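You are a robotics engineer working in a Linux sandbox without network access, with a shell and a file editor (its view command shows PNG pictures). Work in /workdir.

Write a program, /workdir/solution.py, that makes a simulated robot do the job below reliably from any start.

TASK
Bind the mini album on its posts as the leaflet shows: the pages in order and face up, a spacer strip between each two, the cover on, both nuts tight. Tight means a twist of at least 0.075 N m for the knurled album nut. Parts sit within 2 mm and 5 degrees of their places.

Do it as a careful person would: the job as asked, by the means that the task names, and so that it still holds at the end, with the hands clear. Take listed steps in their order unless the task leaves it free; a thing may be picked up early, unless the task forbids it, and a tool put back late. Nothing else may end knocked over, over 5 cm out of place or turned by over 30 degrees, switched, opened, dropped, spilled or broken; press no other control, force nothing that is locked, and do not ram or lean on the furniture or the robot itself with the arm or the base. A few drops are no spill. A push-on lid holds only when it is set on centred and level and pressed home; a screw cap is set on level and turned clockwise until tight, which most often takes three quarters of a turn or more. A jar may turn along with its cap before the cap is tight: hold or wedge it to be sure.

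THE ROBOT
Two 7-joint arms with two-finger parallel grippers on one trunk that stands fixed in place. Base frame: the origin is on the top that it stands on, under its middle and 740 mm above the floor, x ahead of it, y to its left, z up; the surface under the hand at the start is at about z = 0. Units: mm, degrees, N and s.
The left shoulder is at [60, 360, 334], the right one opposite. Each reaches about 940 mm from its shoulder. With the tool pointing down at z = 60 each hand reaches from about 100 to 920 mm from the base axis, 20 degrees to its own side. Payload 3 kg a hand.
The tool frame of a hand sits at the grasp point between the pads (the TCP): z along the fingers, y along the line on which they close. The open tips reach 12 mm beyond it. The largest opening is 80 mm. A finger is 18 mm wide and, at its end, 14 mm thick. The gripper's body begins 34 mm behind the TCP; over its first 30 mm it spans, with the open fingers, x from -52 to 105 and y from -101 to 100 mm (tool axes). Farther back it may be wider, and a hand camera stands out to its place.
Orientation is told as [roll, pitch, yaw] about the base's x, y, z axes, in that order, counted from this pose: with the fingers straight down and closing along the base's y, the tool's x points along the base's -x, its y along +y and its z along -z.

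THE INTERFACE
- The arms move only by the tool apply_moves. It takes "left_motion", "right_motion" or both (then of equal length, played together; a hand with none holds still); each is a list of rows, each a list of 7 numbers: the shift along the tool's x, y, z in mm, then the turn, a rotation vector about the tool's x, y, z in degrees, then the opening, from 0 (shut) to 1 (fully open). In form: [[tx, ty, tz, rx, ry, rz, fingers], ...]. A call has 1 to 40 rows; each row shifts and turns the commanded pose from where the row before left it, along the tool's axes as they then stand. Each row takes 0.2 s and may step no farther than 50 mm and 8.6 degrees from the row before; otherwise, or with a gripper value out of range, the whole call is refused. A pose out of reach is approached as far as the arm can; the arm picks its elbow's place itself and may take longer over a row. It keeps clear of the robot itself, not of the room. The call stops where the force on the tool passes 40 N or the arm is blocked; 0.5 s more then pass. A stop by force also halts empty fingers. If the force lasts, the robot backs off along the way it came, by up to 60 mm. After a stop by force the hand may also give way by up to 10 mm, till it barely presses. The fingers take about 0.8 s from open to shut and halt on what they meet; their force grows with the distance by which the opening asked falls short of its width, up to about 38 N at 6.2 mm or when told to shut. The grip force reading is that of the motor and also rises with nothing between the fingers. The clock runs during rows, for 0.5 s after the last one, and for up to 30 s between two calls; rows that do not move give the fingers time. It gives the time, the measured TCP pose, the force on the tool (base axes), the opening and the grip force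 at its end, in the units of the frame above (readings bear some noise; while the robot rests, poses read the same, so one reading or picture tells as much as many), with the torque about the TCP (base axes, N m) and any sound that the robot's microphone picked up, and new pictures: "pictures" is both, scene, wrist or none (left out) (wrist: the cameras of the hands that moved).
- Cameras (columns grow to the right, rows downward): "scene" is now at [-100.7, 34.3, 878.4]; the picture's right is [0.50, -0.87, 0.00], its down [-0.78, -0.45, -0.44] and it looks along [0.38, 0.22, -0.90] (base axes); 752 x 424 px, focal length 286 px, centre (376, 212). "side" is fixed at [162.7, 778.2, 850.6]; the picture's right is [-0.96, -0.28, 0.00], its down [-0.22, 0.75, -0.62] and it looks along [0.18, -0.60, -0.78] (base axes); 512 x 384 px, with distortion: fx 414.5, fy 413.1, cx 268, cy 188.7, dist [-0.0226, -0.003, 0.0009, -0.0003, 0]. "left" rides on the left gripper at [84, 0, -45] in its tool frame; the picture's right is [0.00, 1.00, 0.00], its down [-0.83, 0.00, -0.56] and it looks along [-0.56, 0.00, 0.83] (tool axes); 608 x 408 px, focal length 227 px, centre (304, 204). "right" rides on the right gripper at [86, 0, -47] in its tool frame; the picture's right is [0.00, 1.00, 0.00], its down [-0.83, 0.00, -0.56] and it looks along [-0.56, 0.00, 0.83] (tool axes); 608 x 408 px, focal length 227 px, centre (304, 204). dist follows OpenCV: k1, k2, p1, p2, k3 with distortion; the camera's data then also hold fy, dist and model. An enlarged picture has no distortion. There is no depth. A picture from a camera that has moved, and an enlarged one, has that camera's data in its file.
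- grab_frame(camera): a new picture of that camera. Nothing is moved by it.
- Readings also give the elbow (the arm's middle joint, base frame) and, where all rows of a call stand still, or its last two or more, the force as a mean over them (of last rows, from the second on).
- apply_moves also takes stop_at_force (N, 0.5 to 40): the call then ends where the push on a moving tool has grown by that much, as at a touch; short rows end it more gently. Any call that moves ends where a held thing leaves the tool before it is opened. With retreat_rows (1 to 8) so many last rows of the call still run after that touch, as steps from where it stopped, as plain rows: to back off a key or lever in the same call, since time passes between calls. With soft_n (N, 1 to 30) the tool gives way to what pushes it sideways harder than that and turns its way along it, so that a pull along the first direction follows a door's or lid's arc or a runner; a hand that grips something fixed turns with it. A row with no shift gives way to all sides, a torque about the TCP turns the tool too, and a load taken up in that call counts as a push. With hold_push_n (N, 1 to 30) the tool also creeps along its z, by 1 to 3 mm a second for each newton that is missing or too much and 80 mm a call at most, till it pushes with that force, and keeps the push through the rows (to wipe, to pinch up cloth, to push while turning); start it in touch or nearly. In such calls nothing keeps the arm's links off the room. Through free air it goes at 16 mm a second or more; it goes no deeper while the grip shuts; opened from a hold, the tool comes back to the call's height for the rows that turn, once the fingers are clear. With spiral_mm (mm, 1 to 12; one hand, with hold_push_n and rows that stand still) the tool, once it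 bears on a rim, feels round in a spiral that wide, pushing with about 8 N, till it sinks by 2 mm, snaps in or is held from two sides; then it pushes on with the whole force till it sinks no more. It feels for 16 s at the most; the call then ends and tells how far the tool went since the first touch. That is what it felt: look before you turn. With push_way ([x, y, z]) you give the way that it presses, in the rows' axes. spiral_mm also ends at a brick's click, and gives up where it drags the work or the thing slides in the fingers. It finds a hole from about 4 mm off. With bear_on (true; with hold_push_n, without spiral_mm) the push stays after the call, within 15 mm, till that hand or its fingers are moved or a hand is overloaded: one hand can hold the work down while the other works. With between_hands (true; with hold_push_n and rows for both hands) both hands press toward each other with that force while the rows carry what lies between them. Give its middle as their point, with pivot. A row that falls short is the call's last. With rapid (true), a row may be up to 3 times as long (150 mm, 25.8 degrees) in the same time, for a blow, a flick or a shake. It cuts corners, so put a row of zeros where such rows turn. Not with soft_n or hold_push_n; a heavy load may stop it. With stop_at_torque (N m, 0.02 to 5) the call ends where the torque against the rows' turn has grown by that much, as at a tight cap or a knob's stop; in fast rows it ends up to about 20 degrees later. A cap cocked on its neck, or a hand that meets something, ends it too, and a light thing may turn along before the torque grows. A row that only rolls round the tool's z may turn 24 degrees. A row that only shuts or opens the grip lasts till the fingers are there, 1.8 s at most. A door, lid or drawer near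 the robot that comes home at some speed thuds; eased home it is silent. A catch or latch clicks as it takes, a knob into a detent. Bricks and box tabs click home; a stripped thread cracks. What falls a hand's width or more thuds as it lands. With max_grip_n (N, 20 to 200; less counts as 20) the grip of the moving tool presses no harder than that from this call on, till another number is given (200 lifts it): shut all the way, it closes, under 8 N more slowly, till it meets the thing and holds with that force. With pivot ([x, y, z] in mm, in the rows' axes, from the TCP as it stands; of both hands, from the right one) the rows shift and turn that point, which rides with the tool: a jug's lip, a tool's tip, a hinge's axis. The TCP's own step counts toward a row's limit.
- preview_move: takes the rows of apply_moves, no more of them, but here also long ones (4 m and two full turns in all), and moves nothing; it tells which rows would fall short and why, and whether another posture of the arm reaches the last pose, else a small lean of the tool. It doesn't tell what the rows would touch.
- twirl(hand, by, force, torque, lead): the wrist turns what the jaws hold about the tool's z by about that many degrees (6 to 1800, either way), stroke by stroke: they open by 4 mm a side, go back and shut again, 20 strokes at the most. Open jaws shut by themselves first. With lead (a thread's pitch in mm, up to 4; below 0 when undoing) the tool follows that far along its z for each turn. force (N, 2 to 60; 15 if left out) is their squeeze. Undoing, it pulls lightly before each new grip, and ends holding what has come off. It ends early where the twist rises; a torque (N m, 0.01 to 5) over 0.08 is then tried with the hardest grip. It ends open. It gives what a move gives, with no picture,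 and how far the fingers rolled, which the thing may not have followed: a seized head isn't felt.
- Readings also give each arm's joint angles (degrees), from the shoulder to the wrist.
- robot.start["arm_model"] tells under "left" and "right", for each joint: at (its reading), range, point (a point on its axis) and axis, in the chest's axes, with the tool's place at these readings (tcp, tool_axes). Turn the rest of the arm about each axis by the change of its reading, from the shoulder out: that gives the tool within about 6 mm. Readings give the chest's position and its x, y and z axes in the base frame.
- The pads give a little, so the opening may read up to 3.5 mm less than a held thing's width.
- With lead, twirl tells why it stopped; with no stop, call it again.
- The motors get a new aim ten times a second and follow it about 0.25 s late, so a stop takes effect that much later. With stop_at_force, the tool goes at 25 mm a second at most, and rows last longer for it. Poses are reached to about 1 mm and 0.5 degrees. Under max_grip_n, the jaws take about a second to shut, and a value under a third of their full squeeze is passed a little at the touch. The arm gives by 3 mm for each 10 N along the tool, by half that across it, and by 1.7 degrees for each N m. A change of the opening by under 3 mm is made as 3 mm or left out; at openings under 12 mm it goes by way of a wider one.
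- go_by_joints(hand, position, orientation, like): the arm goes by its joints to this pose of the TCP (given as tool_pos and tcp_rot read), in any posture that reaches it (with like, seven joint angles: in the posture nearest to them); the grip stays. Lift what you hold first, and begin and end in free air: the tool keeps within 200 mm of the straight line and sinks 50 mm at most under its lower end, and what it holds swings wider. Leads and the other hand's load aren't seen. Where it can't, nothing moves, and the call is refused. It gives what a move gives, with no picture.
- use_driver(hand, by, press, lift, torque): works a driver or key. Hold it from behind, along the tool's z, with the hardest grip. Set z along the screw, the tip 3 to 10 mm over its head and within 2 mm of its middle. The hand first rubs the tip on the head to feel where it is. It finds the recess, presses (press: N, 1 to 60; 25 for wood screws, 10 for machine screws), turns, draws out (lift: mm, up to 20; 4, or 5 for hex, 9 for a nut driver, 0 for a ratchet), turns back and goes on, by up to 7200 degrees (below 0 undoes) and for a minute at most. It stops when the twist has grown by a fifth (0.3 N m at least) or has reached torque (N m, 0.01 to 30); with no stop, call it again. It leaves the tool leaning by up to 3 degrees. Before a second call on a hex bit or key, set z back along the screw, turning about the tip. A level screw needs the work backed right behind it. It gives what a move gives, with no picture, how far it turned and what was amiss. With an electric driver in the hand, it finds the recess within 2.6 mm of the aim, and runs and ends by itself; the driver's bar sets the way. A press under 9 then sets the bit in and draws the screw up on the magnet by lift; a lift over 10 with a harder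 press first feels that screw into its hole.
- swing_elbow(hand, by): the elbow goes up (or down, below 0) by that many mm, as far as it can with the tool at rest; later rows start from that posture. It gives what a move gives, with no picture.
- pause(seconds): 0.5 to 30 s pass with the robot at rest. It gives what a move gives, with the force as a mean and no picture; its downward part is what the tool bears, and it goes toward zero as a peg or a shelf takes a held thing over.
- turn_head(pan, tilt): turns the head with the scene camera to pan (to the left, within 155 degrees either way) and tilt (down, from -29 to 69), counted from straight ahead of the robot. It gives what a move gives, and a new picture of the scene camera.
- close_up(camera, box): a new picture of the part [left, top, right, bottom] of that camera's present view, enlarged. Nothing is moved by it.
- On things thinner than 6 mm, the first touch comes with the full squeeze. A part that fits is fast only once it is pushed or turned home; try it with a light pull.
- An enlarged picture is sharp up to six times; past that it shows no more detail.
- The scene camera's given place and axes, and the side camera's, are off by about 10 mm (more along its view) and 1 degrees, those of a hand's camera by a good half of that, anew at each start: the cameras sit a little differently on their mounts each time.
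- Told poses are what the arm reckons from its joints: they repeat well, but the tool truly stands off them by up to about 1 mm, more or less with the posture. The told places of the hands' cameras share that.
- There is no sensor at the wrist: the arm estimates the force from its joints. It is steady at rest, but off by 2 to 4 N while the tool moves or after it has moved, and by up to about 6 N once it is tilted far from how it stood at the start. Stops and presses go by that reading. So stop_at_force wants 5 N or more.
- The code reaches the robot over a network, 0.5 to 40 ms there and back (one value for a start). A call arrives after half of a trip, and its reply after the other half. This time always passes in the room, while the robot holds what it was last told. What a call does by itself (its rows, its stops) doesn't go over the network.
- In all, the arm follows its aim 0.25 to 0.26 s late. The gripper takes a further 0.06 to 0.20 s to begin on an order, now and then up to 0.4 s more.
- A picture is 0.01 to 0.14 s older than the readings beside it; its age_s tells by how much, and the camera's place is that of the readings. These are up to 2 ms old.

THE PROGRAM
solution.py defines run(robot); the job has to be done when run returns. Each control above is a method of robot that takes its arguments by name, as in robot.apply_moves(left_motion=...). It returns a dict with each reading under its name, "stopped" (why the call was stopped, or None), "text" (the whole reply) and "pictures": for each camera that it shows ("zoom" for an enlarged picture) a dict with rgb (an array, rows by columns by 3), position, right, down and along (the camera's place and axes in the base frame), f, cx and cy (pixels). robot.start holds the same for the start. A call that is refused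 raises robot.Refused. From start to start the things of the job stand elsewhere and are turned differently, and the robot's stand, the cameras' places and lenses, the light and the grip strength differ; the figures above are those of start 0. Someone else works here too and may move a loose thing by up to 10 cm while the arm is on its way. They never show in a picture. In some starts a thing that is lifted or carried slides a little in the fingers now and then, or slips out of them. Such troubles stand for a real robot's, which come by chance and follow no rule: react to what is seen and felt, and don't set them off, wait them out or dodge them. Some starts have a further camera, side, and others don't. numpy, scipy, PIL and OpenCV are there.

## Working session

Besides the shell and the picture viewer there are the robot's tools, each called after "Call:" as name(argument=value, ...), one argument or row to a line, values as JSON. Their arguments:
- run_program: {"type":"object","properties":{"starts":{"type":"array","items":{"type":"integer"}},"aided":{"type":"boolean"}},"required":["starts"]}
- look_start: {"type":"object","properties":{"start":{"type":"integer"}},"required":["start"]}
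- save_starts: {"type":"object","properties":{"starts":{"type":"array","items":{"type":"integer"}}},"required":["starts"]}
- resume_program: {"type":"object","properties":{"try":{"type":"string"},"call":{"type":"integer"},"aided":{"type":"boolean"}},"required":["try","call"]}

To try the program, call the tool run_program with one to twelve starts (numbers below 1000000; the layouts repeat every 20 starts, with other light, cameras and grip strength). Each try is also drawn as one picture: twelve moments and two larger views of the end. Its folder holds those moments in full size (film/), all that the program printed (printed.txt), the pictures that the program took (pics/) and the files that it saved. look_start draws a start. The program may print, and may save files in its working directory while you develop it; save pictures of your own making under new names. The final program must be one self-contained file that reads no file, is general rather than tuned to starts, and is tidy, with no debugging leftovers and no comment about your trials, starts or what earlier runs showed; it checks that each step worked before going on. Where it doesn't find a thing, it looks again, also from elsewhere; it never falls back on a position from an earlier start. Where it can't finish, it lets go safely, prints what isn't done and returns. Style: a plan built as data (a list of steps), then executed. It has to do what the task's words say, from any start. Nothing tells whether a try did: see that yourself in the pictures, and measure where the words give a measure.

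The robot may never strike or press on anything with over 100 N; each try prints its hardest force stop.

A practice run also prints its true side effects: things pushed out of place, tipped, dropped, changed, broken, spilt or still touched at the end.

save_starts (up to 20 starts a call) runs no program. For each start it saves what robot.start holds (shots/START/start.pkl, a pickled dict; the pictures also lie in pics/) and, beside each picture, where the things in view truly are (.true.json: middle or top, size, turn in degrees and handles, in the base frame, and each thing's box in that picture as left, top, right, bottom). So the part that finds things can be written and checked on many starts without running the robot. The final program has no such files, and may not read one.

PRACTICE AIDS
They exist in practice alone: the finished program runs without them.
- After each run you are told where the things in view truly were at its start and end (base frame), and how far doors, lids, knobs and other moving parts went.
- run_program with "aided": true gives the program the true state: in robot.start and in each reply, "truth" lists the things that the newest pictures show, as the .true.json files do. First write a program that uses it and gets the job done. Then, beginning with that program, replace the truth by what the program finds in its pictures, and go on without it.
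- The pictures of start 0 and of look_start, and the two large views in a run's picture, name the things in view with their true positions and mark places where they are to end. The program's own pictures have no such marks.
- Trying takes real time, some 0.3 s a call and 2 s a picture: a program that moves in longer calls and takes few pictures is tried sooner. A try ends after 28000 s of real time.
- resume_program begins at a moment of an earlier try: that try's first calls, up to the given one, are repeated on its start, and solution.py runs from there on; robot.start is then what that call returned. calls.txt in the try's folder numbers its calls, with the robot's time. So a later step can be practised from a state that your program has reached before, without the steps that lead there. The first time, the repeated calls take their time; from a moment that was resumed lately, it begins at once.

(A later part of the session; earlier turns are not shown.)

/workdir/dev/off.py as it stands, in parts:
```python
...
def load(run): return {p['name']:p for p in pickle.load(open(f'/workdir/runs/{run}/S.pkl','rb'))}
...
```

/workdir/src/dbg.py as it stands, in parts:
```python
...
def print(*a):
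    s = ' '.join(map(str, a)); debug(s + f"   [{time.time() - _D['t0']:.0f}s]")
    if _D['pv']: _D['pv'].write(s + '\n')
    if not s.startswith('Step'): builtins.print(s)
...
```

```bash
cd /workdir; cat src/p1_vision.py
```

```text
"""Bind the mini album: pages in the leaflet's order, spacers between, cover on, nuts tight.

The right hand threads every part; the left hand brings over what lies beyond the right
one's reach. Everything is located with the hand cameras, by fitting the parts' edges.
Poses are 4 x 4 matrices in the base frame; units are mm, degrees and N.
"""
from collections import namedtuple
from contextlib import suppress
from itertools import product

import cv2
import numpy as np
from scipy.ndimage import gaussian_filter1d
from scipy.optimize import least_squares
from scipy.spatial.transform import Rotation

# ----------------------------------------------------------------------------- the kit

# A flat part's frame lies in the middle of its top face, x toward its holes, y along it.
Plate = namedtuple("Plate", "half_width thickness hole_x")
PAGE = Plate(27.0, 3.0, 18.5)
COVER = Plate(27.0, 4.0, 18.5)
SPACER = Plate(8.5, 4.0, 0.0)
HALF_LENGTH, BACK_THICKNESS = 62.5, 5.0
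HOLE_Y, HOLE_RADIUS = 40.0, 2.9
POST_HEIGHT, POST_RADIUS = 43.0, 2.5
TRINKET_HEIGHT, RISER_HEIGHT = 4.0, 8.0
NUT_HEIGHT, NUT_RADIUS, NUT_FACE_RADIUS, NUT_BORE_RADIUS = 12.0, 9.5, 8.7, 2.85
COLLAR_HEIGHT, COLLAR_RADIUS = 3.6, 7.5
THREAD_PITCH = 0.8

# Hue and range of colour strength, both against the grey of the craft board.
Kind = namedtuple("Kind", "plate hue strength")
KINDS = {
    "blue": Kind(PAGE, 198, (0.12, 1.2)),
    "pink": Kind(PAGE, 349, (0.22, 1.2)),
    "green": Kind(PAGE, 100, (0.15, 1.2)),
    "yellow": Kind(PAGE, 55, (0.40, 1.6)),
    "purple": Kind(PAGE, 272, (0.12, 1.2)),
    "cover": Kind(COVER, 35, (0.0, 0.30)),
    "spacer": Kind(SPACER, 35, (0.30, 1.2)),
    "nut": Kind(None, 42, (0.45, 2.5)),
}
PAGE_COLOURS = [name for name, kind in KINDS.items() if kind.plate is PAGE]

# ---------------------------------------------------------------------------- geometry

POINTING_DOWN = np.diag([-1.0, 1.0, -1.0, 1.0])


def frame(xyz=(0, 0, 0), rpy=(0, 0, 0)):
    pose = np.eye(4)
    pose[:3, :3] = Rotation.from_euler("xyz", rpy, degrees=True).as_matrix()
    pose[:3, 3] = xyz
    return pose


def tool_frame(xyz, rpy):
    return frame(xyz, rpy) @ POINTING_DOWN


def nudged(pose, step):
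    """The pose after a shift and a rotation vector in its own axes."""
    change = frame(step[:3])
    change[:3, :3] = Rotation.from_rotvec(step[3:], degrees=True).as_matrix()
    return pose @ change


def step_between(start, end):
    change = np.linalg.inv(start) @ end
    return np.r_[change[:3, 3], Rotation.from_matrix(change[:3, :3]).as_rotvec(degrees=True)]


def near(first, second, mm, degrees=180):
    step = step_between(first, second)
    return np.linalg.norm(step[:3]) <= mm and np.linalg.norm(step[3:]) <= degrees


def raised(pose, by):
    return frame((0, 0, by)) @ pose


def placed(pose, points):
    return np.asarray(points, float) @ pose[:3, :3].T + pose[:3, 3]


def within(pose, points):
    return (np.asarray(points, float) - pose[:3, 3]) @ pose[:3, :3]


def wrapped(angle):
    return (angle + 180) % 360 - 180


def heading(pose):
    return np.degrees(np.arctan2(-pose[0, 1], pose[1, 1]))


def tilt(pose):
    return np.degrees(np.arccos(min(1.0, abs(pose[2, 2]))))


def levelled(pose):
    return frame(pose[:3, 3], (0, 0, heading(pose)))


def grid(xs, ys, z=0.0):
    return np.stack(np.broadcast_arrays(np.asarray(xs, float)[:, None], np.asarray(ys, float), z), -1)


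def corners(xs, ys, zs):
    return np.array(list(product(xs, ys, zs)), float)


# ---------------------------------------------------------------------------- outlines
# An outline maps the camera's place, in the part's frame, to a list of edges.
# An edge is an array of points, each with its tangent.

def line(start, end, count):
    start, end = np.array(start, float), np.array(end, float)
    along = (end - start) / np.linalg.norm(end - start)
    return np.c_[np.linspace(start, end, count), np.tile(along, (count, 1))]


def circle(centre, radius, count):
    angle = np.linspace(0, 2 * np.pi, count, endpoint=False)
    cos, sin, zero = np.cos(angle), np.sin(angle), np.zeros(count)
    return np.c_[np.add(centre, radius * np.c_[cos, sin, zero]), -sin, cos, zero]


def flanks(eye, centre, radius, low, high, count):
    """The two lines that bound an upright cylinder as seen from the eye."""
    toward = eye[:2] - centre
    distance = max(np.linalg.norm(toward), 1.01 * radius)
    bearing, spread = np.arctan2(toward[1], toward[0]), np.arccos(radius / distance)
    feet = [centre + radius * np.array([np.cos(a), np.sin(a)]) for a in (bearing - spread, bearing + spread)]
    return [line([*foot, low], [*foot, high], count) for foot in feet]


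def plate_outline(plate, holes=True, at_foot=False):
    """The rim of the top face; at_foot takes the sides that face the camera at their foot instead."""
    w, l = plate.half_width, HALF_LENGTH
    bores = [circle((plate.hole_x, s * HOLE_Y, 0), HOLE_RADIUS, 16) for s in (-1, 1)] if holes else []

    def outline(eye):
        sides = [(s, -plate.thickness * (at_foot and s * eye[0] > w)) for s in (-1, 1)]
        ends = [(s, -plate.thickness * (at_foot and s * eye[1] > l)) for s in (-1, 1)]
        return ([line((s * w, 4 - l, z), (s * w, l - 4, z), 40) for s, z in sides]
                + [line((3 - w, s * l, z), (w - 3, s * l, z), 16) for s, z in ends] + bores)
    return outline


def posts_outline(stack_height):
    """The posts above the stack. The album's frame lies between their feet, on the back."""
    def outline(eye):
        return [edge for s in (-1, 1) for edge in flanks(
            eye, np.array([0, s * HOLE_Y]), POST_RADIUS, stack_height + 1, POST_HEIGHT - 2, 16)]
    return outline


def nut_outline(eye):
    """A nut's frame lies in the middle of its top face; its collar is at the bottom."""
    body = circle((0, 0, NUT_FACE_RADIUS - NUT_RADIUS), NUT_RADIUS - 0.1, 48)
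    collar = circle((0, 0, -NUT_HEIGHT), COLLAR_RADIUS, 48)
    slope = (body[:, :2] @ eye[:2] / NUT_RADIUS - NUT_RADIUS) / max(eye[2], 1)
    body[slope > 0, 2] = COLLAR_HEIGHT - NUT_HEIGHT
    return [circle((0, 0, 0), NUT_BORE_RADIUS, 24), circle((0, 0, 0), NUT_FACE_RADIUS, 48),
            body[slope > -0.7], collar[slope * COLLAR_HEIGHT > NUT_RADIUS - COLLAR_RADIUS + 0.5]]


# ---------------------------------------------------------------------------- pictures

def in_finger(local, opening, margin):
    """Which points, in the tool's axes, lie within a finger as seen along the tool's x."""
    out, depth = np.abs(local[..., 1]) - opening / 2, local[..., 2]
    return (out > -margin) & (out < 17 + 0.6 * np.maximum(0, 6 - depth)) & (depth < 14)


class View:
    """A hand camera's picture, with the pose and the opening of the hand that took it."""

    def __init__(self, picture, arm):
        self.rgb = picture["rgb"].astype(np.float32)
        self.focal = picture["f"]
        self.centre = np.array([picture["cx"], picture["cy"]]) - 0.5
        self.told = frame(picture["position"])
        self.told[:3, :3] = Rotation.from_matrix(
            np.stack([picture["right"], picture["down"], picture["along"]], 1)).as_matrix()
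        self.tool, self.width, self.mount = arm.pose, arm.width, arm.mount
        self.finger_margin = 2.5

    @property
    def camera(self):
        return self.told @ self.mount

    def project(self, points, mount=None):
        local = within(self.camera if mount is None else self.told @ mount, points)
        return self.centre + self.focal * local[..., :2] / np.maximum(local[..., 2:], 1e-3)

    def colours(self, points):
        return self.sample(self.project(points))

    def sample(self, pixels):
        pixels = np.clip(pixels, -1e4, 1e4).astype(np.float32)
        flat = pixels.reshape(pixels.shape[0], -1, 2)
        colours = cv2.remap(self.rgb, flat, None, cv2.INTER_LINEAR, borderMode=cv2.BORDER_REPLICATE)
        return colours.reshape(*pixels.shape[:-1], 3)

    def shows(self, points):
        """Which points lie inside the picture and not behind a finger."""
        pixels = self.project(points)
        inside = np.all((pixels > 3) & (pixels < np.array(self.rgb.shape[1::-1]) - 4), -1)
        eye, local = within(self.tool, self.camera[:3, 3]), within(self.tool, points)
        for x in (10.0, 0.0, -10.0):
            share = (eye[0] - x) / np.maximum(eye[0] - local[..., :1], 1e-3)
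            crossing = eye + share * (local - eye)
            hidden = in_finger(crossing, self.width, self.finger_margin) | (crossing[..., 2] < -25)
            inside &= ~((share[..., 0] < 1) & hidden)
        return inside

    def find_edge(self, edge, reach, as_line=False):
        """Looks up to reach mm to both sides of an edge's points for where it truly lies.

        Gives the pixels found, the normals, the contrasts and the reach in pixels.
        """
        points = edge[:, :3]
        pixels = self.project(points)
        along = self.project(points + 0.05 * edge[:, 3:]) - pixels
        along /= np.linalg.norm(along, axis=1, keepdims=True) + 1e-9
        normal = along[:, ::-1] * (-1, 1)
        span = np.maximum(reach * self.focal / np.linalg.norm(points - self.camera[:3, 3], axis=1), 2.5)
        step = max(0.05, 0.4 / np.median(span))
        steps = np.arange(-int(1 / step) - 5, int(1 / step) + 6) * step
        across = pixels[:, None] + (span[:, None] * steps)[..., None] * normal[:, None]
        aside = (3 * step * span[:, None] * along)[:, None]
        profile = sum(self.sample(across + k * aside) for k in (-1, 0, 1)) / 3
        slope = 5 * np.linalg.norm(gaussian_filter1d(profile, 1.8, axis=1, order=1), axis=2)
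        before, here, after, steps = slope[:, 4:-6], slope[:, 5:-5], slope[:, 6:-4], steps[5:-5]
        favour = np.exp(-0.7 * steps ** 2)
        if as_line:
            favour = np.exp(-((steps - strongest_line(points, here, steps)[:, None]) / (3 * step)) ** 2)
        peaks = here * (here >= before) * (here > after)
        best = np.arange(len(points)), np.argmax(peaks * favour, 1)
        curve = np.minimum(before[best] - 2 * here[best] + after[best], -1e-6)
        offset = steps[best[1]] + step * np.clip(0.5 * (before[best] - after[best]) / curve, -0.5, 0.5)
        return pixels + (offset * span)[:, None] * normal, normal, peaks[best], span

    def misses(self, points, found, normal):
        """How far points fall from their edges, in pixels, and how that grows as they move."""
        local = within(self.camera, points)
        slant = local[:, :2] / local[:, 2:]
        growth = self.focal / local[:, 2:] * np.c_[normal, -(normal * slant).sum(1)]
        return ((self.project(points) - found) * normal).sum(1), growth @ self.camera[:3, :3].T


def strongest_line(points, contrast, steps):
    """For each point of a straight edge, the offset of the line that most points vote for."""
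    share = np.linalg.norm(points - points[0], axis=1) / np.linalg.norm(points[-1] - points[0])
    first, last = (index.reshape(-1, 1) for index in np.indices((len(steps), len(steps))))
    index = np.rint(first + share * (last - first)).astype(int)
    votes = np.sqrt(np.minimum(contrast, 120))[np.arange(len(points)), index].mean(1)
    votes *= 1 - 0.08 * (steps[first] ** 2 + steps[last] ** 2 + (steps[first] - steps[last]) ** 2)[:, 0]
    return steps[index[votes.argmax()]]


Fit = namedtuple("Fit", "pose support")
EDGE_CONTRAST = 12.0


def visible_edges(view, outline, pose):
    """For each edge of an outline at a pose, its visible points in the base frame."""
    edges = outline(within(pose, view.camera[:3, 3]))
    whole = np.vstack(edges)
    whole = np.c_[placed(pose, whole[:, :3]), whole[:, 3:] @ pose[:3, :3].T]
    cuts = np.cumsum([len(edge) for edge in edges])[:-1]
    return [edge[seen] for edge, seen in zip(np.split(whole, cuts), np.split(view.shows(whole[:, :3]), cuts))]


def support(views, outline, pose):
    """The share of an outline's edges that the pictures bear out."""
    hits = {}
    for view in views:
        edges = visible_edges(view, outline, pose)
        for number, edge in enumerate(edges):
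            if len(edge) >= 5:
                found, normal, contrast, span = view.find_edge(edge, 1.5)
                miss = np.abs(view.misses(edge[:, :3], found, normal)[0])
                hits.setdefault(number, []).extend((miss < np.maximum(0.8, 0.22 * span)) & (contrast > EDGE_CONTRAST))
    return sum(np.mean(hit) for hit in hits.values()) / max(len(hits), 0.8 * len(edges))


def fit(views, outline, pose, slack, reaches):
    """Moves a pose, by about slack at most, till its outline lies on the pictures' edges."""
    stiffness, moved = 1 / np.square(np.array(slack, float)), np.zeros(6)
    for reach in reaches:
        targets = []
        for view in views:
            matches = []
            for edge in visible_edges(view, outline, pose):
                if len(edge) >= 5:
                    straight = np.allclose(edge[0, 3:], edge[1, 3:])
                    if straight or np.ptp(edge[:, :3], axis=0).max() > 2.5 * reach:
                        matches.append((edge[:, :3], *view.find_edge(edge, reach, straight and reach > 1.4)))
            if matches:
                points, found, normal, contrast, span = (np.concatenate(column) for column in zip(*matches))
                trust = ramp(contrast, 0.6 * EDGE_CONTRAST, 2 * EDGE_CONTRAST)
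                targets.append((view, within(pose, points), found, normal, span, trust))
        for tolerance in (0.6, 0.3, 0.2, 0.12):
            matrix, pull = np.diag(stiffness), stiffness * moved
            for view, local, found, normal, span, trust in targets:
                miss, growth = view.misses(placed(pose, local), found, normal)
                growth = growth @ pose[:3, :3]
                jacobian = np.c_[growth, np.radians(np.cross(local, growth))]
                weight = 0.25 * trust / ((tolerance * span) ** 2 + miss ** 2)
                matrix, pull = matrix + (jacobian.T * weight) @ jacobian, pull + jacobian.T @ (weight * miss)
            step = -np.linalg.solve(matrix, pull)
            pose, moved = nudged(pose, step), moved + step
    return Fit(pose, support(views, outline, pose))


def best_fit(views, outlines, poses, slack, reaches, enough=0.85):
    best = None
    for pose in poses:
        results = [fit(views, outline, pose, slack, reaches) for outline in outlines]
        best = max(([best] if best else []) + results, key=lambda result: result.support)
        if best.support >= enough:
            break
    return best


def outlines_of(name):
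    plate = KINDS[name].plate
    return [plate_outline(plate), plate_outline(plate, at_foot=True)] if plate else [nut_outline]


# --------------------------------------------------------------------- finding the parts

CELL = 2.0
MAP_X, MAP_Y = np.arange(60, 640, CELL), np.arange(-420, 780, CELL)


def tones(rgb, grey):
    """Brightness, hue and colour strength against a neutral grey."""
    red, green, blue = np.moveaxis(np.log((rgb + 4) / (grey + 4)), -1, 0)
    a, b = red - (green + blue) / 2, 0.866 * (green - blue)
    return rgb.max(-1) / grey.max(), np.degrees(np.arctan2(b, a)), np.hypot(a, b)


def ramp(value, low, high):
    return np.clip((value - low) / (high - low), 0, 1)


def stands_out(brightness, hue, strength):
    """How unlike the craft board a colour is."""
    return np.maximum(ramp(brightness, 1.35, 1.8), ramp(strength * np.minimum(brightness, 1.2), 0.16, 0.28))


def likeness(name, brightness, hue, strength):
    kind = KINDS[name]
    low, high = kind.strength
    off = np.abs(wrapped(hue - kind.hue))
    if name == "cover":
        return ramp(brightness, 1.3, 1.7) * ramp(strength, high + 0.1, high) * ramp(off * strength, 12, 7)
    like = ramp(strength * brightness, 0.14, 0.24) * ramp(strength, low - 0.06, low + 0.04) * ramp(off, 36, 18)
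    glare = ramp(brightness, 2.2, 2.6) * ramp(strength, 0.4, 0.3)
    return np.maximum(like, glare) if name == "nut" else like


def cell_mask(shape_test, radius):
    steps = np.arange(-(radius // CELL), radius // CELL + 1) * CELL
    mask = shape_test(*np.meshgrid(steps, steps, indexing="ij")).astype(np.float32)
    return mask / mask.sum()


def plate_template(plate, yaw):
    cos, sin = np.cos(np.radians(yaw)), np.sin(np.radians(yaw))

    def beyond(x, y):
        return np.maximum(np.abs(cos * x + sin * y) - plate.half_width, np.abs(cos * y - sin * x) - HALF_LENGTH)
    return (cell_mask(lambda x, y: beyond(x, y) < -1, 82)
            - cell_mask(lambda x, y: np.abs(beyond(x, y) - 6) < 4, 82))


def nut_template():
    return (cell_mask(lambda x, y: np.hypot(x, y) < NUT_RADIUS, 20)
            - 2 * cell_mask(lambda x, y: np.abs(np.hypot(x, y) - 17) < 2.5, 20))


class TopView:
    """A picture redrawn as seen from straight above, on the plane at a given height."""

    def __init__(self, view, height, board=None, around=None, radius=150):
        self.view, self.height = view, height
        self.xs, self.ys = MAP_X, MAP_Y
        if around is not None:
            self.xs, self.ys = (c + np.arange(-radius, radius, CELL) for c in around[:2])
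        points = grid(self.xs, self.ys, height)
        self.seen = view.shows(points)
        self.rgb = sum(view.colours(points + (dx, dy, 0)) for dx in (-0.5, 0.5) for dy in (-0.5, 0.5)) / 4
        self.grey = board_grey(view, board)
        self.tones = tones(self.rgb, self.grey)

    def candidates(self, name, count):
        """The places that look most like that kind of part, best first."""
        plate = KINDS[name].plate
        evidence = (stands_out(*self.tones) + likeness(name, *self.tones)) / 2
        evidence = np.where(self.seen, evidence, 0.3).astype(np.float32)
        yaws = np.arange(-90, 90, 5) if plate else [0]
        scores = np.array([cv2.filter2D(evidence, -1, plate_template(plate, yaw) if plate else nut_template())
                           for yaw in yaws])
        score, poses = scores.max(0) * self.seen, []
        while len(poses) < count and score.max() > 0.2:
            i, j = np.unravel_index(score.argmax(), score.shape)
            poses.append(frame((self.xs[i], self.ys[j], self.height), (0, 0, yaws[scores[:, i, j].argmax()])))
            local = np.abs(within(poses[-1], grid(self.xs, self.ys, self.height)))
            score[np.all(local[..., :2] < ((plate.half_width + 6, 45) if plate else 14), -1)] = 0
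        return poses

    def sightings(self, name, count=6):
        found = []
        for pose in self.candidates(name, count):
            sighting = examine(self.view, self.grey, name, pose)
            if sighting and not any(near(sighting.pose, other.pose, 8) for other in found):
                found.append(sighting)
        return found


def board_grey(view, board):
    """The colour of the craft board: the largest dark thing in the work area."""
    points = board.points if board else grid(MAP_X[::4], MAP_Y[::4])
    colours = view.colours(points)[view.shows(points)]
    if len(colours) < 20:
        colours = view.rgb[::8, ::8].reshape(-1, 3)
    colours = colours[np.argsort(colours.sum(1))]
    low, high = (0.2, 0.5) if board else (0.1, 0.25)
    return np.median(colours[int(low * len(colours)):int(high * len(colours))], 0) + 1e-3


def spot_contrast(view, pose, centres, inner, outer):
    """How much round spots on a part, such as its holes, differ from their surroundings."""
    contrasts = []
    for centre in centres:
        spot, around = (placed(pose, circle(centre, r, 16)[:, :3]) for r in (inner, outer))
        if view.shows(spot).all():
            spot, around = (np.median(view.colours(points), 0) for points in (spot, around))
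            contrasts.append(np.linalg.norm(spot - around) / (np.linalg.norm(around) + 1))
    return np.mean(contrasts) if contrasts else 0.0


def hole_contrast(view, plate, pose):
    return spot_contrast(view, pose, [(plate.hole_x, s * HOLE_Y, 0) for s in (-1, 1)], 1.2, 5.0)


def has_colour(view, grey, name, pose):
    """Whether the face of a plate at this pose, beside any trinket, has that part's colour."""
    plate = KINDS[name].plate
    points = placed(pose, grid(np.linspace(-0.8, 0.8, 12) * plate.half_width, np.r_[-58:-22:2, 24:60:2]))
    colours = view.colours(points)[view.shows(points)]
    if len(colours) < 100 or stands_out(*tones(colours, grey)).mean() < 0.7:
        return False
    if np.mean(colours.max(1) < 250) > 0.15:
        colours = colours[colours.max(1) < 250]
    shades = tones(colours, grey)
    votes = {rival: likeness(rival, *shades).mean() for rival in PAGE_COLOURS + ["cover", name]}
    if plate is SPACER:
        return votes[name] > 0.55 and np.median(shades[1]) < (KINDS[name].hue + KINDS["yellow"].hue) / 2 + 2
    return votes[name] == max(votes.values()) and votes[name] > (0.3 if name == "cover" else 0.55)


LOOSE = (12, 12, 10, 8, 8, 10)


def examine(view, grey, name, pose):
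    """Fits that kind of part at a likely place. Gives the fit if it is truly there."""
    plate = KINDS[name].plate
    if plate is None:
        starts = [along_ray(view, pose, rise) for rise in (3, 9, -3)]
        result = best_fit([view], [nut_outline], starts, (5, 5, 5, 1, 1, 1), (3, 2, 1, 0.6), 0.7)
        real = result.support > 0.5 and spot_contrast(view, result.pose, [(0, 0, 0)], 1.0, 6.0) > 0.2
        return result if real else None
    face = placed(pose, grid(np.linspace(-0.6, 0.6, 5) * plate.half_width, np.arange(-50, 51, 5)))
    if likeness(name, *tones(view.colours(face), grey)).mean() < 0.15:
        return None
    starts = [along_ray(view, pose, rise) @ frame((0, slide, 0)) for slide in (0, 7, -7) for rise in (0, 10, -8)]
    starts += [pose @ frame(rpy=(roll, pitch, 0)) for roll, pitch in ((18, 0), (-18, 0), (0, 25), (0, -25))]
    rough = best_fit([view], [plate_outline(plate, holes=False)], starts, LOOSE, (7, 4, 2), 0.8)
    pose = max((rough.pose, rough.pose @ frame(rpy=(0, 0, 180))), key=lambda p: hole_contrast(view, plate, p))
    result = best_fit([view], outlines_of(name), [pose], LOOSE, (2, 1.5, 1, 0.6))
    real = result.support > 0.6 and has_colour(view, grey, name, result.pose)
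    if plate is SPACER:
        real = real and hole_contrast(view, plate, result.pose) > 0.2
    return result if real else None


def along_ray(view, pose, rise):
    """The pose moved up by that much, along the camera's line of sight."""
    ray = pose[:3, 3] - view.camera[:3, 3]
    return frame(ray * rise / ray[2]) @ pose


class Board:
    """The craft board's extent, from a picture that shows most of it."""

    def __init__(self, view, height=0.0):
        top = TopView(view, height)
        dark = ((top.tones[0] < 1.5) & (top.tones[2] < 0.17) & top.seen).astype(np.uint8)
        dark = cv2.morphologyEx(dark, cv2.MORPH_OPEN, np.ones((4, 4)))
        count, labels, stats, _ = cv2.connectedComponentsWithStats(dark)
        self.found = count > 1 and stats[1:, cv2.CC_STAT_AREA].max() * CELL ** 2 > 60000
        if self.found:
            mat = labels == 1 + stats[1:, cv2.CC_STAT_AREA].argmax()
            rows, columns = np.flatnonzero(mat.sum(1) > 80), np.flatnonzero(mat.sum(0) > 15)
            self.low = np.array([top.xs[rows[0]], top.ys[columns[0]]])
            self.high = np.array([top.xs[rows[-1]], top.ys[columns[-1]]])
            self.middle = (self.low + self.high) / 2
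            self.height = height

    @property
    def points(self):
        return grid(*(np.arange(low + 8, high - 8, 6) for low, high in zip(self.low, self.high)), self.height)
```

```bash
cd /workdir; cat src/p2_arm.py src/dbg.py dev/off2.py dev/lg dev/t106.py
```

```text
def leaflet_order(view, board):
    """The pages' colours in the order of the leaflet's steps, or None if it can't be read.

    Each step draws its new page in full colour, and the pages that are already on paler.
    """
    slope, across = np.arange(340, 20, -1.5), board.middle[1] + np.arange(450, -450, -1.5)
    points = grid(slope, across)
    points[..., 2] = points[..., 0] * np.cos(np.radians(30))
    points[..., 0] = board.high[0] + 20 + points[..., 0] * np.sin(np.radians(30))
    rgb, seen = cv2.GaussianBlur(view.colours(points), (0, 0), 1), view.shows(points)
    brightness, _, strength = tones(rgb, board_grey(view, board))
    paper = seen & (brightness > 1.4) & (strength < 0.25)
    if paper.mean() < 0.05:
        return None
    brightness, hue, strength = tones(rgb, np.median(rgb[paper], 0))
    paper = (seen & (brightness > 0.7) & (strength < 0.12)).astype(np.float32)
    above = np.roll(cv2.blur(paper, (50, 8)), 17, 0)
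    beside = np.minimum(*(np.roll(cv2.blur(paper, (8, 24)), shift, 1) for shift in (-27, 27)))
    printed = ramp(above, 0.2, 0.4) * ramp(beside, 0.1, 0.25)
    places = {}
    for name in PAGE_COLOURS:
        ink = seen * np.minimum(strength, 1.2) * ramp(np.abs(wrapped(hue - KINDS[name].hue)), 24, 12)
        score = cv2.blur(ink.astype(np.float32), (30, 9)) * printed
        row, column = np.unravel_index(score.argmax(), score.shape)
        best = score[row, column]
        score[max(0, row - 25):row + 25, max(0, column - 35):column + 35] = 0
        debug(f"  leaflet {name} {row} {column} {best:.2f} {score.max():.2f}")  #D
        if best < 0.12 or score.max() > 0.85 * best:
            return None
        places[name] = row, column
    top = min(row for row, _ in places.values())
    cells = {name: (round((row - top) / 58), column) for name, (row, column) in places.items()}
    if np.ptp([column for _, column in cells.values()]) > 280 or max(row for row, _ in cells.values()) > 2:
        return None
    return sorted(cells, key=cells.get)


def solve_mount(views, poses):
    """How a hand camera truly sits, from its fits of one page in several views.

    Gives the correction of the camera's told place, the worst remaining miss and
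    how uncertain the views leave the camera's place, both in mm.
    """
    marks = corners((-PAGE.half_width, PAGE.half_width), (-HALF_LENGTH + 10, HALF_LENGTH - 10), (0,))
    poses = [turned_toward(pose, poses[0]) for pose in poses]
    seen = [view.project(placed(pose, marks)) for view, pose in zip(views, poses)]
    scales = [np.linalg.norm(pose[:3, 3] - view.camera[:3, 3]) / view.focal for view, pose in zip(views, poses)]

    def misses(x):
        mount, points = nudged(np.eye(4), x[:6]), placed(nudged(poses[0], x[6:]), marks)
        return np.array([(view.project(points, mount) - pixels) * scale
                         for view, pixels, scale in zip(views, seen, scales)])

    def residuals(x):
        return np.r_[misses(x).ravel() / 0.2, x[:6] / (5, 5, 5, 0.8, 0.8, 0.8)]
    solution = least_squares(residuals, np.zeros(12))
    x, doubt = solution.x, np.sqrt(np.diag(np.linalg.inv(solution.jac.T @ solution.jac))[:3].max())
    debug(f"  mount {x[:6].round(2)} page {show(nudged(poses[0], x[6:]))} miss {np.abs(misses(x)).max((1, 2)).round(2)} doubt {doubt:.2f}")  #D
    return nudged(np.eye(4), x[:6]), np.abs(misses(x)).max(), doubt


def turned_toward(pose, other):
    """The pose or its half turn, whichever points the way the other does."""
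    return pose if pose[:3, 1] @ other[:3, 1] >= 0 else pose @ frame(rpy=(0, 0, 180))


# -------------------------------------------------------------------------------- arms

class Mishap(Exception):
    """An attempt went wrong and may be made again."""


class Slip(Mishap):
    """A part has left the fingers."""


class Unfinished(Exception):
    """A step can't be completed."""


TIP = 12.0
FULL_OPENING = 80.0
SHOULDER, WRIST = np.array([60.0, 360.0, 334.0]), np.array([0.0, 0.0, -207.0])
HAND = np.vstack([corners((-35, 35), (-101, 101), (-34, -64)), corners((-52, 105), (-50, 50), (-34, -64))])


class Arm:
    def __init__(self, robot, side):
        self.robot, self.side = robot, side
        self.outward = 1 if side == "left" else -1
        self.mount = np.eye(4)
        self.opening = FULL_OPENING
        self.parked = False
        self.load = None
        self.note(robot.start)
        self.first_view = View(robot.start["pictures"][side], self)

    def note(self, reply):
        self.pose = tool_frame(reply[self.side + "_tool_pos"], reply[self.side + "_tcp_rot"])
        self.width = reply[self.side + "_gripper_width"]
        self.reply, self.at_rest = reply, False
        return reply["stopped"]

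    @property
    def twisted(self):
        """Whether the upper arm has rolled far from the posture with the elbow straight up."""
        return abs(self.reply[self.side + "_joint angles"][2]) > 55

    def rows(self, way, pace, turn=8.0):
        rows, start = [], self.pose
        for end in way:
            shift, spin = end[:3, 3] - start[:3, 3], step_between(start, end)[3:]
            count = int(max(1, np.ceil(np.linalg.norm(shift) / pace), np.ceil(np.linalg.norm(spin) / turn)))
            for i in range(count):
                axes = nudged(start, np.r_[0, 0, 0, spin * i / count])[:3, :3]
                rows.append([float(v) for v in (*(shift @ axes / count), *(spin / count), self.opening / FULL_OPENING)])
            start = end
        return rows

    def might_reach(self, pose):
        """A rough test that spares previews: the wrist is neither too near the shoulder nor too far."""
        reach = placed(pose, WRIST) - SHOULDER * (1, self.outward, 1)
        return np.linalg.norm(reach) > 240 and np.linalg.norm(reach[:2]) < 840

    def preview(self, way):
        """Whether the arm can go this way, and if not, whether it can stand at its end at all."""
        try:
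            text = self.robot.preview_move(**{self.side + "_motion": self.rows(way, 2000, 180)})["text"]
        except self.robot.Refused:
            return False, True
        debug_preview(self, way, text)  #D
        return "every row is in reach" in text, "no clear posture" not in text

    def follow(self, way, pace=40, **options):
        """Moves along the poses. Gives the reason if it did not get to the last."""
        rows = self.rows(way, pace)
        self.parked = False
        for first in range(0, len(rows), 40):
            stopped = self.note(self.robot.apply_moves(**{self.side + "_motion": rows[first:first + 40]}, **options))
            if stopped:
                debug(f"    stopped {self.side} {show(self.pose)} w {self.width}: {stopped[:110]}")  #D
                return stopped
        if not near(self.pose, way[-1], 8, 8) and "hold_push_n" not in options: debug(f"    short {self.side} {show(self.pose)} of {show(way[-1])} {self.reply['text'].split('head pan')[-1]!r}")  #D
        return None if near(self.pose, way[-1], 8, 8) else "the arm fell short"

    def go_by_joints(self, goal):
        """Goes to an upright pose, into the posture with the elbow straight up. Tells whether it could."""
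        x, y = goal[:2, 3] - SHOULDER[:2] * (1, self.outward)
        bearing, yaw = float(np.degrees(np.arctan2(y, x))), float(heading(goal))
        like = [-self.outward * bearing, 0, 0, 130, 0, 50, self.outward * (yaw - bearing)]
        try:
            self.note(self.robot.go_by_joints(hand=self.side, position=goal[:3, 3].tolist(),
                                              orientation=[0, 0, yaw], like=like))
        except self.robot.Refused:
            debug(f"    go_by_joints {self.side} refused {sys.exc_info()[1]} from {show(self.pose)} {self.reply[self.side + '_joint angles']}")  #D
            return False
        debug(f"    by joints {self.side} {show(self.pose)} {self.reply[self.side + '_joint angles']} {self.reply['stopped']}")  #D
        self.parked = False
        return near(self.pose, goal, 20)

    def raise_elbow(self):
        with suppress(self.robot.Refused):
            self.note(self.robot.swing_elbow(hand=self.side, by=200))

    def rise(self, by, pace=15, **options):
        return self.follow([raised(self.pose, by)], pace, **options)

    def descend(self, goal, force=7):
        """Goes down to a pose, or till it touches. Gives the height left."""
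        self.follow([goal], 3, stop_at_force=force)
        return self.pose[2, 3] - goal[2, 3]

    def lower(self, by, force=7):
        return self.descend(raised(self.pose, -by), force)

    def wiggle(self, radius):
        """Circles about its place while pressing down lightly, to get a hole past a ledge."""
        turns = np.linspace(0, 4 * np.pi, 17)
        steps = [radius * np.array([np.cos(a), np.sin(a), 0, 0, 0, 0.5 * np.sin(1.5 * a)]) for a in turns]
        self.follow([nudged(self.pose, step) for step in steps] + [self.pose], hold_push_n=5)

    def settle(self, goal, mm=0.35, degrees=0.35):
        """Creeps to a pose against the joints' friction."""
        for _ in range(6):
            step = step_between(self.pose, goal)
            if near(self.pose, goal, mm, degrees):
                break
            self.follow([nudged(self.pose, step * (0.7 if near(self.pose, goal, 1.5, 1.5) else 1))], 15)

    def jaws(self, opening):
        self.opening = opening
        self.follow([self.pose])

    def look(self, points=None, margin=6, most=5):
        """A new picture, enlarged to the points and a margin in mm around them, if given.

        Pictures lag behind the readings, so the arm comes to rest first.
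        """
        if not self.at_rest:
            self.note(self.robot.pause(seconds=0.5))
            self.at_rest = True
        if points is None:
            reply = self.robot.grab_frame(camera=self.side)
        else:
            first = self.first_view
            points = (points[:, None] + corners(*[(-margin, margin)] * 3)).reshape(-1, 3)
            pixels = first.project(placed(first.tool, within(self.pose, points)), self.mount)
            size = np.array(first.rgb.shape[1::-1], float)
            low, high = np.clip(pixels.min(0), 0, size), np.clip(pixels.max(0), 0, size)
            box = size * max(((high - low) / size).max(), 1 / most)
            low = np.clip((low + high - box) / 2, 0, size - box)
            reply = self.robot.close_up(camera=self.side, box=[float(v) for v in (*low, *(low + box))])
        debug_picture(self, reply)  #D
        return View(next(iter(reply["pictures"].values())), self)


def sweep(stations, turn):
    """Poses along straight legs between stations, turning evenly about the vertical."""
    start, end = stations[0], stations[-1]
    lean = step_between(start, frame(rpy=(0, 0, -turn)) @ end)[3:]
    places = np.array([station[:3, 3] for station in stations])
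    marks = np.r_[0, np.cumsum(np.linalg.norm(np.diff(places, axis=0), axis=1) + 1)]
    marks /= marks[-1]
    way = []
    for share in np.union1d(marks[1:], np.linspace(0, 1, int(abs(turn) // 60) + 2)[1:]):
        pose = frame(rpy=(0, 0, turn * share)) @ nudged(start, np.r_[0, 0, 0, lean * share])
        pose[:3, 3] = [np.interp(share, marks, axis) for axis in places.T]
        way.append(pose)
    return way


def at_least(pose, height):
    return raised(pose, max(0, height - pose[2, 3]))


import sys, pickle, time, builtins
np.set_printoptions(precision=2, suppress=True, linewidth=200)
_D = dict(log=None, truth=[], n=0, views=0, t0=time.time(), pv=None)
def debug_start(robot):
    _D['log'] = open('log.txt', 'w', buffering=1); _D['pv'] = open('pv.txt', 'w', buffering=1)
    _D['truth'] = robot.start.get('truth') or []
    if robot.start['time'] > 5:
        pics = dict(robot.start.get('pictures') or {})
        for side in ('left', 'right'):
            if side not in pics: pics[side] = robot.grab_frame(camera=side)['pictures'][side]
        robot.start['pictures'] = pics
    if robot.start['time'] > 5 and not RESUME:
        experiment(robot); return True
def debug(s):
    if _D['log']: _D['log'].write(s + '\n')
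    elif _D.get('echo'): builtins.print(s)
def print(*a):
    s = ' '.join(map(str, a)); debug(s + f"   [{time.time() - _D['t0']:.0f}s]")
    if _D['pv']: _D['pv'].write(s + '\n')
    if not s.startswith('Step'): builtins.print(s)
def show(T): return f"[{T[0,3]:.1f} {T[1,3]:.1f} {T[2,3]:.1f}] h{heading(T):.1f} t{tilt(T):.1f}"
def debug_preview(arm, way, text):
    if _D['pv']: _D['pv'].write(f"{arm.side} {len(way)} {show(way[-1])} {text}\n")
def debug_picture(arm, reply):
    if reply.get('truth') is not None: _D['truth'] = reply['truth']
    p = dict(next(iter(reply['pictures'].values())))
    p['rgb'] = cv2.imencode('.webp', np.ascontiguousarray(p['rgb']), [cv2.IMWRITE_WEBP_QUALITY, 100])[1]
    p.update(pose=arm.pose, width=arm.width, mount=arm.mount, side=arm.side, truth=reply.get('truth'), n=_D['views'])
    with open('views.pkl', 'ab') as f: pickle.dump(p, f)
    debug(f"    view {_D['views']} {arm.side} {show(arm.pose)} f{p['f']:.0f}"); _D['views'] += 1
def truth_of(name, pose):
    c = [t for t in _D['truth'] if name in t['name'] and 'centre' in t]
    if not c: return ''
    t = min(c, key=lambda t: np.linalg.norm(np.array(t['centre']) - pose[:3, 3]))
    return f"  TRUE {t['centre']} y{t['yaw']} t{t['tilt']} z{t.get('foot_top_z')}"
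def debug_draw(tag, views, items):
    ims = []
    for view in views:
        im = np.clip(view.rgb, 0, 255).astype(np.uint8)[..., ::-1].copy()
        for outline, pose in items:
            l = np.vstack(visible_edges(view, outline, pose))[:, :3]
            for u in view.project(l): cv2.circle(im, tuple(np.round(u * 16).astype(int)), 10, (0, 255, 0), -1, cv2.LINE_AA, 4)
        ims.append(cv2.resize(im[::-1, ::-1].copy(), (608, 408)))
    if ims: cv2.imwrite(f"d{_D['n']:03d}_{tag}.jpg", np.hstack(ims), [cv2.IMWRITE_JPEG_QUALITY, 88]); debug(f"    drawn d{_D['n']:03d}")
    _D['n'] += 1

RESUME = None
def debug_checkpoint(job, number):
    keys = ('board', 'album', 'order', 'stack', 'nuts_on', 'known', 'rests')
    if RESUME:
        if number < RESUME[1]: return True
        if number == RESUME[1]:
            d = pickle.loads(__import__('base64').b64decode(RESUME[2]))
            b = Board.__new__(Board); b.__dict__.update(d['board']); d['board'] = b
            for k in keys: setattr(job, k, d[k])
            for a in (job.left, job.right): a.mount, a.parked = d[a.side]
    if job.board is not None:
        d = {k: getattr(job, k) for k in keys}; d['board'] = dict(job.board.__dict__)
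        for a in (job.left, job.right): d[a.side] = a.mount, a.parked
        d['time'] = max(job.left.reply['time'], job.right.reply['time'])
        pickle.dump(d, open(f'ck{number + 1:02d}.pkl', 'wb'))
    return False

QUICK = True
def experiment(robot):
    arm = Arm(robot, 'right'); arm.opening = arm.width
    def state(tag):
        r = robot.grab_frame(camera='right')
        debug(f"{tag} " + str([(t['centre'], t['yaw']) for t in r['truth'] if 'nut' in t['name']]))
    state('start'); home = arm.pose
    for torque in (0.15, 0.2, 0.3, 0.4, 0.55, 0.8):
        r = robot.twirl(hand='right', by=90, force=15, torque=torque, lead=0.8); arm.note(r)
        debug(f"twirl {torque} {r['text'].split('head pan')[-1]!r} {show(arm.pose)} T {r['right_ft_torque']}")
        state('  after'); arm.opening = arm.width; arm.settle(home)

INJECT = True
_carry, _set_nut_on, _fetch = Job.carry, Job.set_nut_on, Job.fetch
def _rng(job):
    if 'rng' not in _D:
        _D['rng'] = np.random.default_rng(int(job.robot.start['pictures']['left']['rgb'][:50].sum())); _D['done'] = set()
    return _D['rng']
def carry(self, arm, way, pace=25):
    rng = _rng(self); key = (len(self.stack), len(self.nuts_on)); name = arm.load.name
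    length = sum(np.linalg.norm(b[:3, 3] - a[:3, 3]) for a, b in zip([arm.pose] + way, way))
    if INJECT and key not in _D['done'] and length > 60 and np.abs(within(self.album, way[-1][:3, 3])[:2]).max() < 50:
        _D['done'].add(key)
        if name == 'nut' or rng.random() < 0.45:
            back = rng.uniform(0, 70) if name == 'nut' else rng.uniform(0, 15) if rng.random() < 0.25 else rng.uniform(15, 130)
            rows = arm.rows(way, pace); left = back
            while np.linalg.norm(rows[-1][:3]) < left and len(rows) > 1: left -= np.linalg.norm(rows.pop()[:3])
            k = max(0, 1 - left / max(1e-6, np.linalg.norm(rows[-1][:3])))
            rows[-1] = [v * k for v in rows[-1][:6]] + [(size_of(name)[0] + 12) / 80]
            for i in range(0, len(rows), 40): arm.note(self.robot.apply_moves(**{arm.side + '_motion': rows[i:i + 40]}))
            arm.opening = size_of(name)[0] + 12
            print(f'  INJECT drop {name} back {back:.0f} stack {self.stack_height}')
            self.lost(arm)
    return _carry(self, arm, way, pace)
def set_nut_on(self, side):
    rng = _rng(self)
    if INJECT and side == 1 and 'moved' not in _D:
        _D['moved'] = True; old = self.where('nut')
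        self.fetch('nut', lambda load: [self.hand_on_nut(side, POST_HEIGHT, 90)])
        spots = [(22, -40), (24, 0), (25, -70), (-10, -85), (20, 60), (180, 0), (-5, 88)]
        x, y = spots[rng.integers(len(spots))]; arm = self.right
        place = frame((*placed(self.album, (x, y, 0))[:2], self.floor + 12))
        for yaw in ((0, 180) if abs(y) < 62 else (90, 45, 0)):
            goal = place @ tool_frame((0, 0, NUT_GRIP + 4), (0, 0, yaw))
            way = self.route(arm, raised(goal, 40), load=arm.load)
            if way and not arm.follow(way + [raised(goal, 12)], 25):
                arm.descend(goal); break
        print(f'  INJECT move nut {x} {y}', show(arm.pose))
        self.let_go(arm); self.known['nut'] = [old]
    return _set_nut_on(self, side)
Job.carry, Job.set_nut_on = carry, set_nut_on
import sys,types
src=''.join(open(f'/workdir/src/{n}.py').read() for n in ('p1_vision','p2_arm','p3_job','dbg'))
exec(src)
_D['echo']=True
print=builtins.print
def views_of(run,mount=None):
    out=[]
    with open(f'/workdir/runs/{run}/views.pkl','rb') as f:
        while True:
            try: p=pickle.load(f)
            except EOFError: break
            out.append(p)
    class L:
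        def __len__(s): return len(out)
        def __getitem__(s,i):
            p=dict(out[i]); p['rgb']=cv2.imdecode(p['rgb'],1)
            m=p['mount'] if mount is None or p['side']!='right' else mount
            v=View(p,types.SimpleNamespace(pose=p['pose'],width=p['width'],mount=m)); v.truth=p['truth']; v.side=p['side']; return v
    return L()
def draw(view,items,size=(608,408),tag=''):
    im=np.clip(view.rgb,0,255).astype(np.uint8)[...,::-1].copy()
    for outline,pose in items:
        l = np.vstack(visible_edges(view, outline, pose))[:, :3]
        for u in view.project(l): cv2.circle(im,tuple(np.round(u*16).astype(int)),10,(0,255,0),-1,cv2.LINE_AA,4)
    im=cv2.resize(im[::-1,::-1].copy(),size); cv2.putText(im,str(tag),(5,size[1]-8),0,.6,(0,255,255),1); return im
def sheet(ims,cols,fn='/workdir/dev/a.png'):
    ims=list(ims)
    while len(ims)%cols: ims.append(ims[0]*0)
    cv2.imwrite(fn,np.vstack([np.hstack(ims[i:i+cols]) for i in range(0,len(ims),cols)]))
import json,glob,os
CAM=np.eye(4); CAM[:3,:3]=np.array([[0,1,0],[-0.829,0,-0.559],[-0.559,0,0.829]]).T; CAM[:3,3]=(86,0,-47)
def pic(run,n,mount=np.eye(4),width=80):
    f=glob.glob(f'/workdir/runs/{run}/pics/{n:03d}_*.png')[0]
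    p=json.load(open(f[:-3]+'json')); p['rgb']=cv2.imread(f)[...,::-1]
    T=frame(p['position']); T[:3,:3]=Rotation.from_matrix(np.stack([p['right'],p['down'],p['along']],1)).as_matrix()
    return View(p,types.SimpleNamespace(pose=T@np.linalg.inv(CAM),width=width,mount=mount))
def pic_numbers(run): return sorted(int(os.path.basename(f).split('_')[0]) for f in glob.glob(f'/workdir/runs/{run}/pics/*.png'))
def mount_of(run,name,spot):
    ns=[n for n in pic_numbers(run) if n>0]; ov=pic(run,ns[0]); board=Board(ov); vs=[];ps=[]
    for n in ns[2:11]:
        v=pic(run,n); f=TopView(v,17,board,np.array(spot)).sightings(name,4)
        if f: vs.append(v); ps.append(f[0].pose)
    return solve_mount(vs,ps)[0],board
#!/bin/bash
# lg run [from-regex] [n]
grep -v "    view\|    drawn\|^  t \|  gap \|leaflet " runs/$1/log.txt | sed 's/stopped in row \([0-9]*\) ([a-z ]*): the force on the tool changed.*/force row \1/' | cut -c1-200 | awk -v p="${2:-.}" '$0~p{f=1} f' | head -${3:-60}
exec(open('/workdir/dev/off2.py').read())
run='019_start106'
mount,board=mount_of(run,'blue',(290,80,17))
album=frame((248.8,270.6,11.5),(0,0,0.3)); plate=COVER
ims=[]
for a,b in ((759,760),(769,773),(782,786),(796,800)):
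    views=[pic(run,n,mount) for n in (a,b)]
    seat=album@frame((-18.5,0,35)); spine=frame((18.5,0,0))
    outline=plate_outline(plate,holes=False)
    for rise,droop in ((0,0),(4,0),(5,6)):
        pose,share=fit(views,outline,seat@spine@frame((0,0,rise),(0,-droop,0))@np.linalg.inv(spine),(1,1,3,3,3,1),(3,2,1,0.6))
        print(a,rise,round(share,2),within(seat@spine,(pose@spine)[:3,3]),tilt(pose))
        if rise==0 and a>760: ims+=[draw(v,[(outline,pose)]) for v in views]
sheet(ims,2)
```

```bash
cd /workdir; ls runs | tail -30; dev/lg 020_start122 "Step 10" 40; ls runs/020_start122 | head -50 | tr '\n' ' '; python3 -c "
import json,glob
t=json.load(open(glob.glob('shots/0/pics/*scene*.true.json')[0]))
for x in (t if isinstance(t,list) else t.get('things',t)): print({k:v for k,v in x.items() if k!='box'})
" | cut -c1-260
```

```text
018_start25
018_start33
018_start34
018_start35
018_start38
018_start57
018_start59
018_start79
019_start100
019_start101
019_start102
019_start104
019_start106
019_start108
019_start110
019_start113
019_start116
019_start117
019_start118
019_start119
020_start120
020_start121
020_start122
020_start123
020_start125
020_start126
020_start127
020_start128
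020_start137
020_start139
Step 10: put on spacer 2   [589s]
  choice ('right', True, (0, 0, 90)) [59.4, 28.8, 3.5, 117.0, -3.1, 34.6, -25.1]
  look spacer [282.5 59.0 15.4] h1.4 t8.0  TRUE [284.0, 59.0, 19.0] y90.0 t2 z[14.0, 23.0]
  choice ('right', True, (0, 0, 90)) [36.5, 18.2, 18.4, 130.1, 26.6, 51.0, -57.4]
  look spacer [283.9 56.9 19.6] h0.4 t9.2  TRUE [284.0, 59.0, 19.0] y90.0 t2 z[14.0, 23.0]
  close spacer [283.8 57.1 19.4] h0.7 t8.6 s 0.68  TRUE [284.0, 59.0, 19.0] y90.0 t2 z[14.0, 23.0]
  grip overlap 4.8 width 16.2 hand [283.8 58.8 26.3] h90.7 t8.4
  held spacer s 0.96 change [ 0.46  1.09  1.93  6.82 -0.24 -0.19] at [297.5 170.7 69.4] h0.3 t6.7  TRUE [298.0, 171.0, 67.0] y90.0 t7 z[57.0, 77.0]
  held spacer s 0.90 change [-0.06 -0.14 -0.    0.06  0.09  0.04] at [298.1 170.5 52.7] h0.0 t0.2  TRUE [298.0, 171.0, 50.0] y90.0 t0 z[48.0, 53.0]
  engaged [[-0.1, -39.5, 37.4], [-0.1, 40.5, 37.5]] F [-1.4, -5.2, 2.0]
  lowered gap -2.3 F [-1.0, 0.4, 2.4]
  top spacer s 0.68 off [ 0.45 -0.06 -6.77] tilt 7.0  TRUE [299.0, 171.0, 16.0] y90.0 t7 z[6.0, 27.0]
  top spacer s 0.68 off [ 0.55  0.14 -6.85] tilt 7.3  TRUE [299.0, 171.0, 16.0] y90.0 t7 z[6.0, 27.0]
  top spacer s 0.69 off [ 0.59 -0.15 -6.03] tilt 7.3  TRUE [299.0, 171.0, 16.0] y90.0 t7 z[6.0, 27.0]
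  top spacer s 0.70 off [ 0.7  -0.03 -6.39] tilt 7.3  TRUE [299.0, 171.0, 16.0] y90.0 t7 z[6.0, 27.0]
Stopped: the spacer does not lie flat on the stack   [734s]
Not done: put on spacer 2; put on page 3; put on spacer 3; put on page 4; put on spacer 4; put on page 5; put on the cover; screw the first nut tight; screw the second nut tight; make sure the first n
    by joints right [329.5 -620.2 299.4] h-44.8 t0.0 [-43.8, -28.5, -0.1, 152.2, -0.1, 56.3, 0.9] None
calls.txt ck03.pkl ck04.pkl ck05.pkl ck06.pkl ck07.pkl ck08.pkl ck09.pkl ck10.pkl d000_album.jpg d001_pick_blue.jpg d002_lost_blue.jpg d003_top_blue.jpg d004_pick_blue.jpg d005_held_blue.jpg d006_held_blue.jpg d007_top_blue.jpg d008_pick_spacer.jpg d009_lost_spacer.jpg d010_top_spacer.jpg d011_top_spacer.jpg d012_top_spacer.jpg d013_top_spacer.jpg d014_pick_pink.jpg d015_held_pink.jpg d016_pick_pink.jpg d017_held_pink.jpg d018_held_pink.jpg d019_top_pink.jpg d020_pick_spacer.jpg d021_held_spacer.jpg d022_held_spacer.jpg d023_top_spacer.jpg d024_top_spacer.jpg d025_top_spacer.jpg d026_top_spacer.jpg film film.png log.txt pics printed.txt pv.txt solution.py views.pkl {'name': 'blue album page', 'centre': [340.0, -20.0, 18.0], 'size': [125.0, 54.0, 7.0], 'yaw': -90.0, 'tilt': 0, 'foot_top_z': [14.0, 21.0]}
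{'name': 'spacer strip', 'centre': [335.0, 465.0, 16.0], 'size': [125.0, 17.0, 4.0], 'yaw': 0.0, 'tilt': 0, 'foot_top_z': [14.0, 18.0]}
{'name': 'pink album page', 'centre': [255.0, 360.0, 18.0], 'size': [125.0, 54.0, 7.0], 'yaw': -90.0, 'tilt': 0, 'foot_top_z': [14.0, 21.0]}
{'name': 'spacer strip', 'centre': [335.0, -125.0, 16.0], 'size': [125.0, 17.0, 4.0], 'yaw': 0.0, 'tilt': 0, 'foot_top_z': [14.0, 18.0]}
{'name': 'green album page', 'centre': [425.0, 360.0, 18.0], 'size': [125.0, 54.0, 7.0], 'yaw': -90.0, 'tilt': 0, 'foot_top_z': [14.0, 21.0]}
{'name': 'spacer strip', 'centre': [335.0, 515.0, 16.0], 'size': [125.0, 17.0, 4.0], 'yaw': 0.0, 'tilt': 0, 'foot_top_z': [14.0, 18.0]}
{'name': 'yellow album page', 'centre': [255.0, -20.0, 18.0], 'size': [125.0, 54.0, 7.0], 'yaw': -90.0, 'tilt': 0, 'foot_top_z': [14.0, 21.0]}
{'name': 'spacer strip', 'centre': [335.0, -175.0, 16.0], 'size': [125.0, 17.0, 4.0], 'yaw': 0.0, 'tilt': 0, 'foot_top_z': [14.0, 18.0]}
{'name': 'purple album page', 'centre': [340.0, 360.0, 16.0], 'size': [125.0, 54.0, 3.0], 'yaw': -90.0, 'tilt': 0, 'foot_top_z': [14.0, 17.0]}
{'name': 'rose-print album cover', 'centre': [425.0, -20.0, 16.0], 'size': [125.0, 54.0, 4.0], 'yaw': -90.0, 'tilt': 0, 'foot_top_z': [14.0, 18.0]}
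{'name': 'knurled album nut', 'centre': [380.0, 210.0, 12.0], 'size': [19.0, 19.0, 12.0], 'yaw': -90.0, 'tilt': 0, 'foot_top_z': [6.0, 18.0]}
{'name': 'knurled album nut', 'centre': [380.0, 130.0, 12.0], 'size': [19.0, 19.0, 12.0], 'yaw': -90.0, 'tilt': 0, 'foot_top_z': [6.0, 18.0]}
{'name': 'mini album leaflet', 'centre': [613.0, 295.0, 133.0], 'size': [420.0, 193.0, 265.0], 'yaw': -89.0, 'tilt': 0, 'foot_top_z': [0.0, 265.0]}
{'name': 'grey craft board', 'centre': [350.0, 170.0, 7.0], 'size': [760.0, 290.0, 14.0], 'yaw': -90.0, 'tilt': 0, 'foot_top_z': [0.0, 14.0]}
{'name': 'keepsake lid', 'centre': [590.0, -450.0, 19.0], 'size': [202.0, 202.0, 38.0], 'yaw': -90.0, 'tilt': 0, 'foot_top_z': [0.0, 39.0]}
{'name': 'album back with posts', 'centre': [280.0, 170.0, 30.0], 'size': [125.0, 54.0, 47.0], 'yaw': -90.0, 'tilt': 0, 'foot_top_z': [6.0, 53.0]}
```

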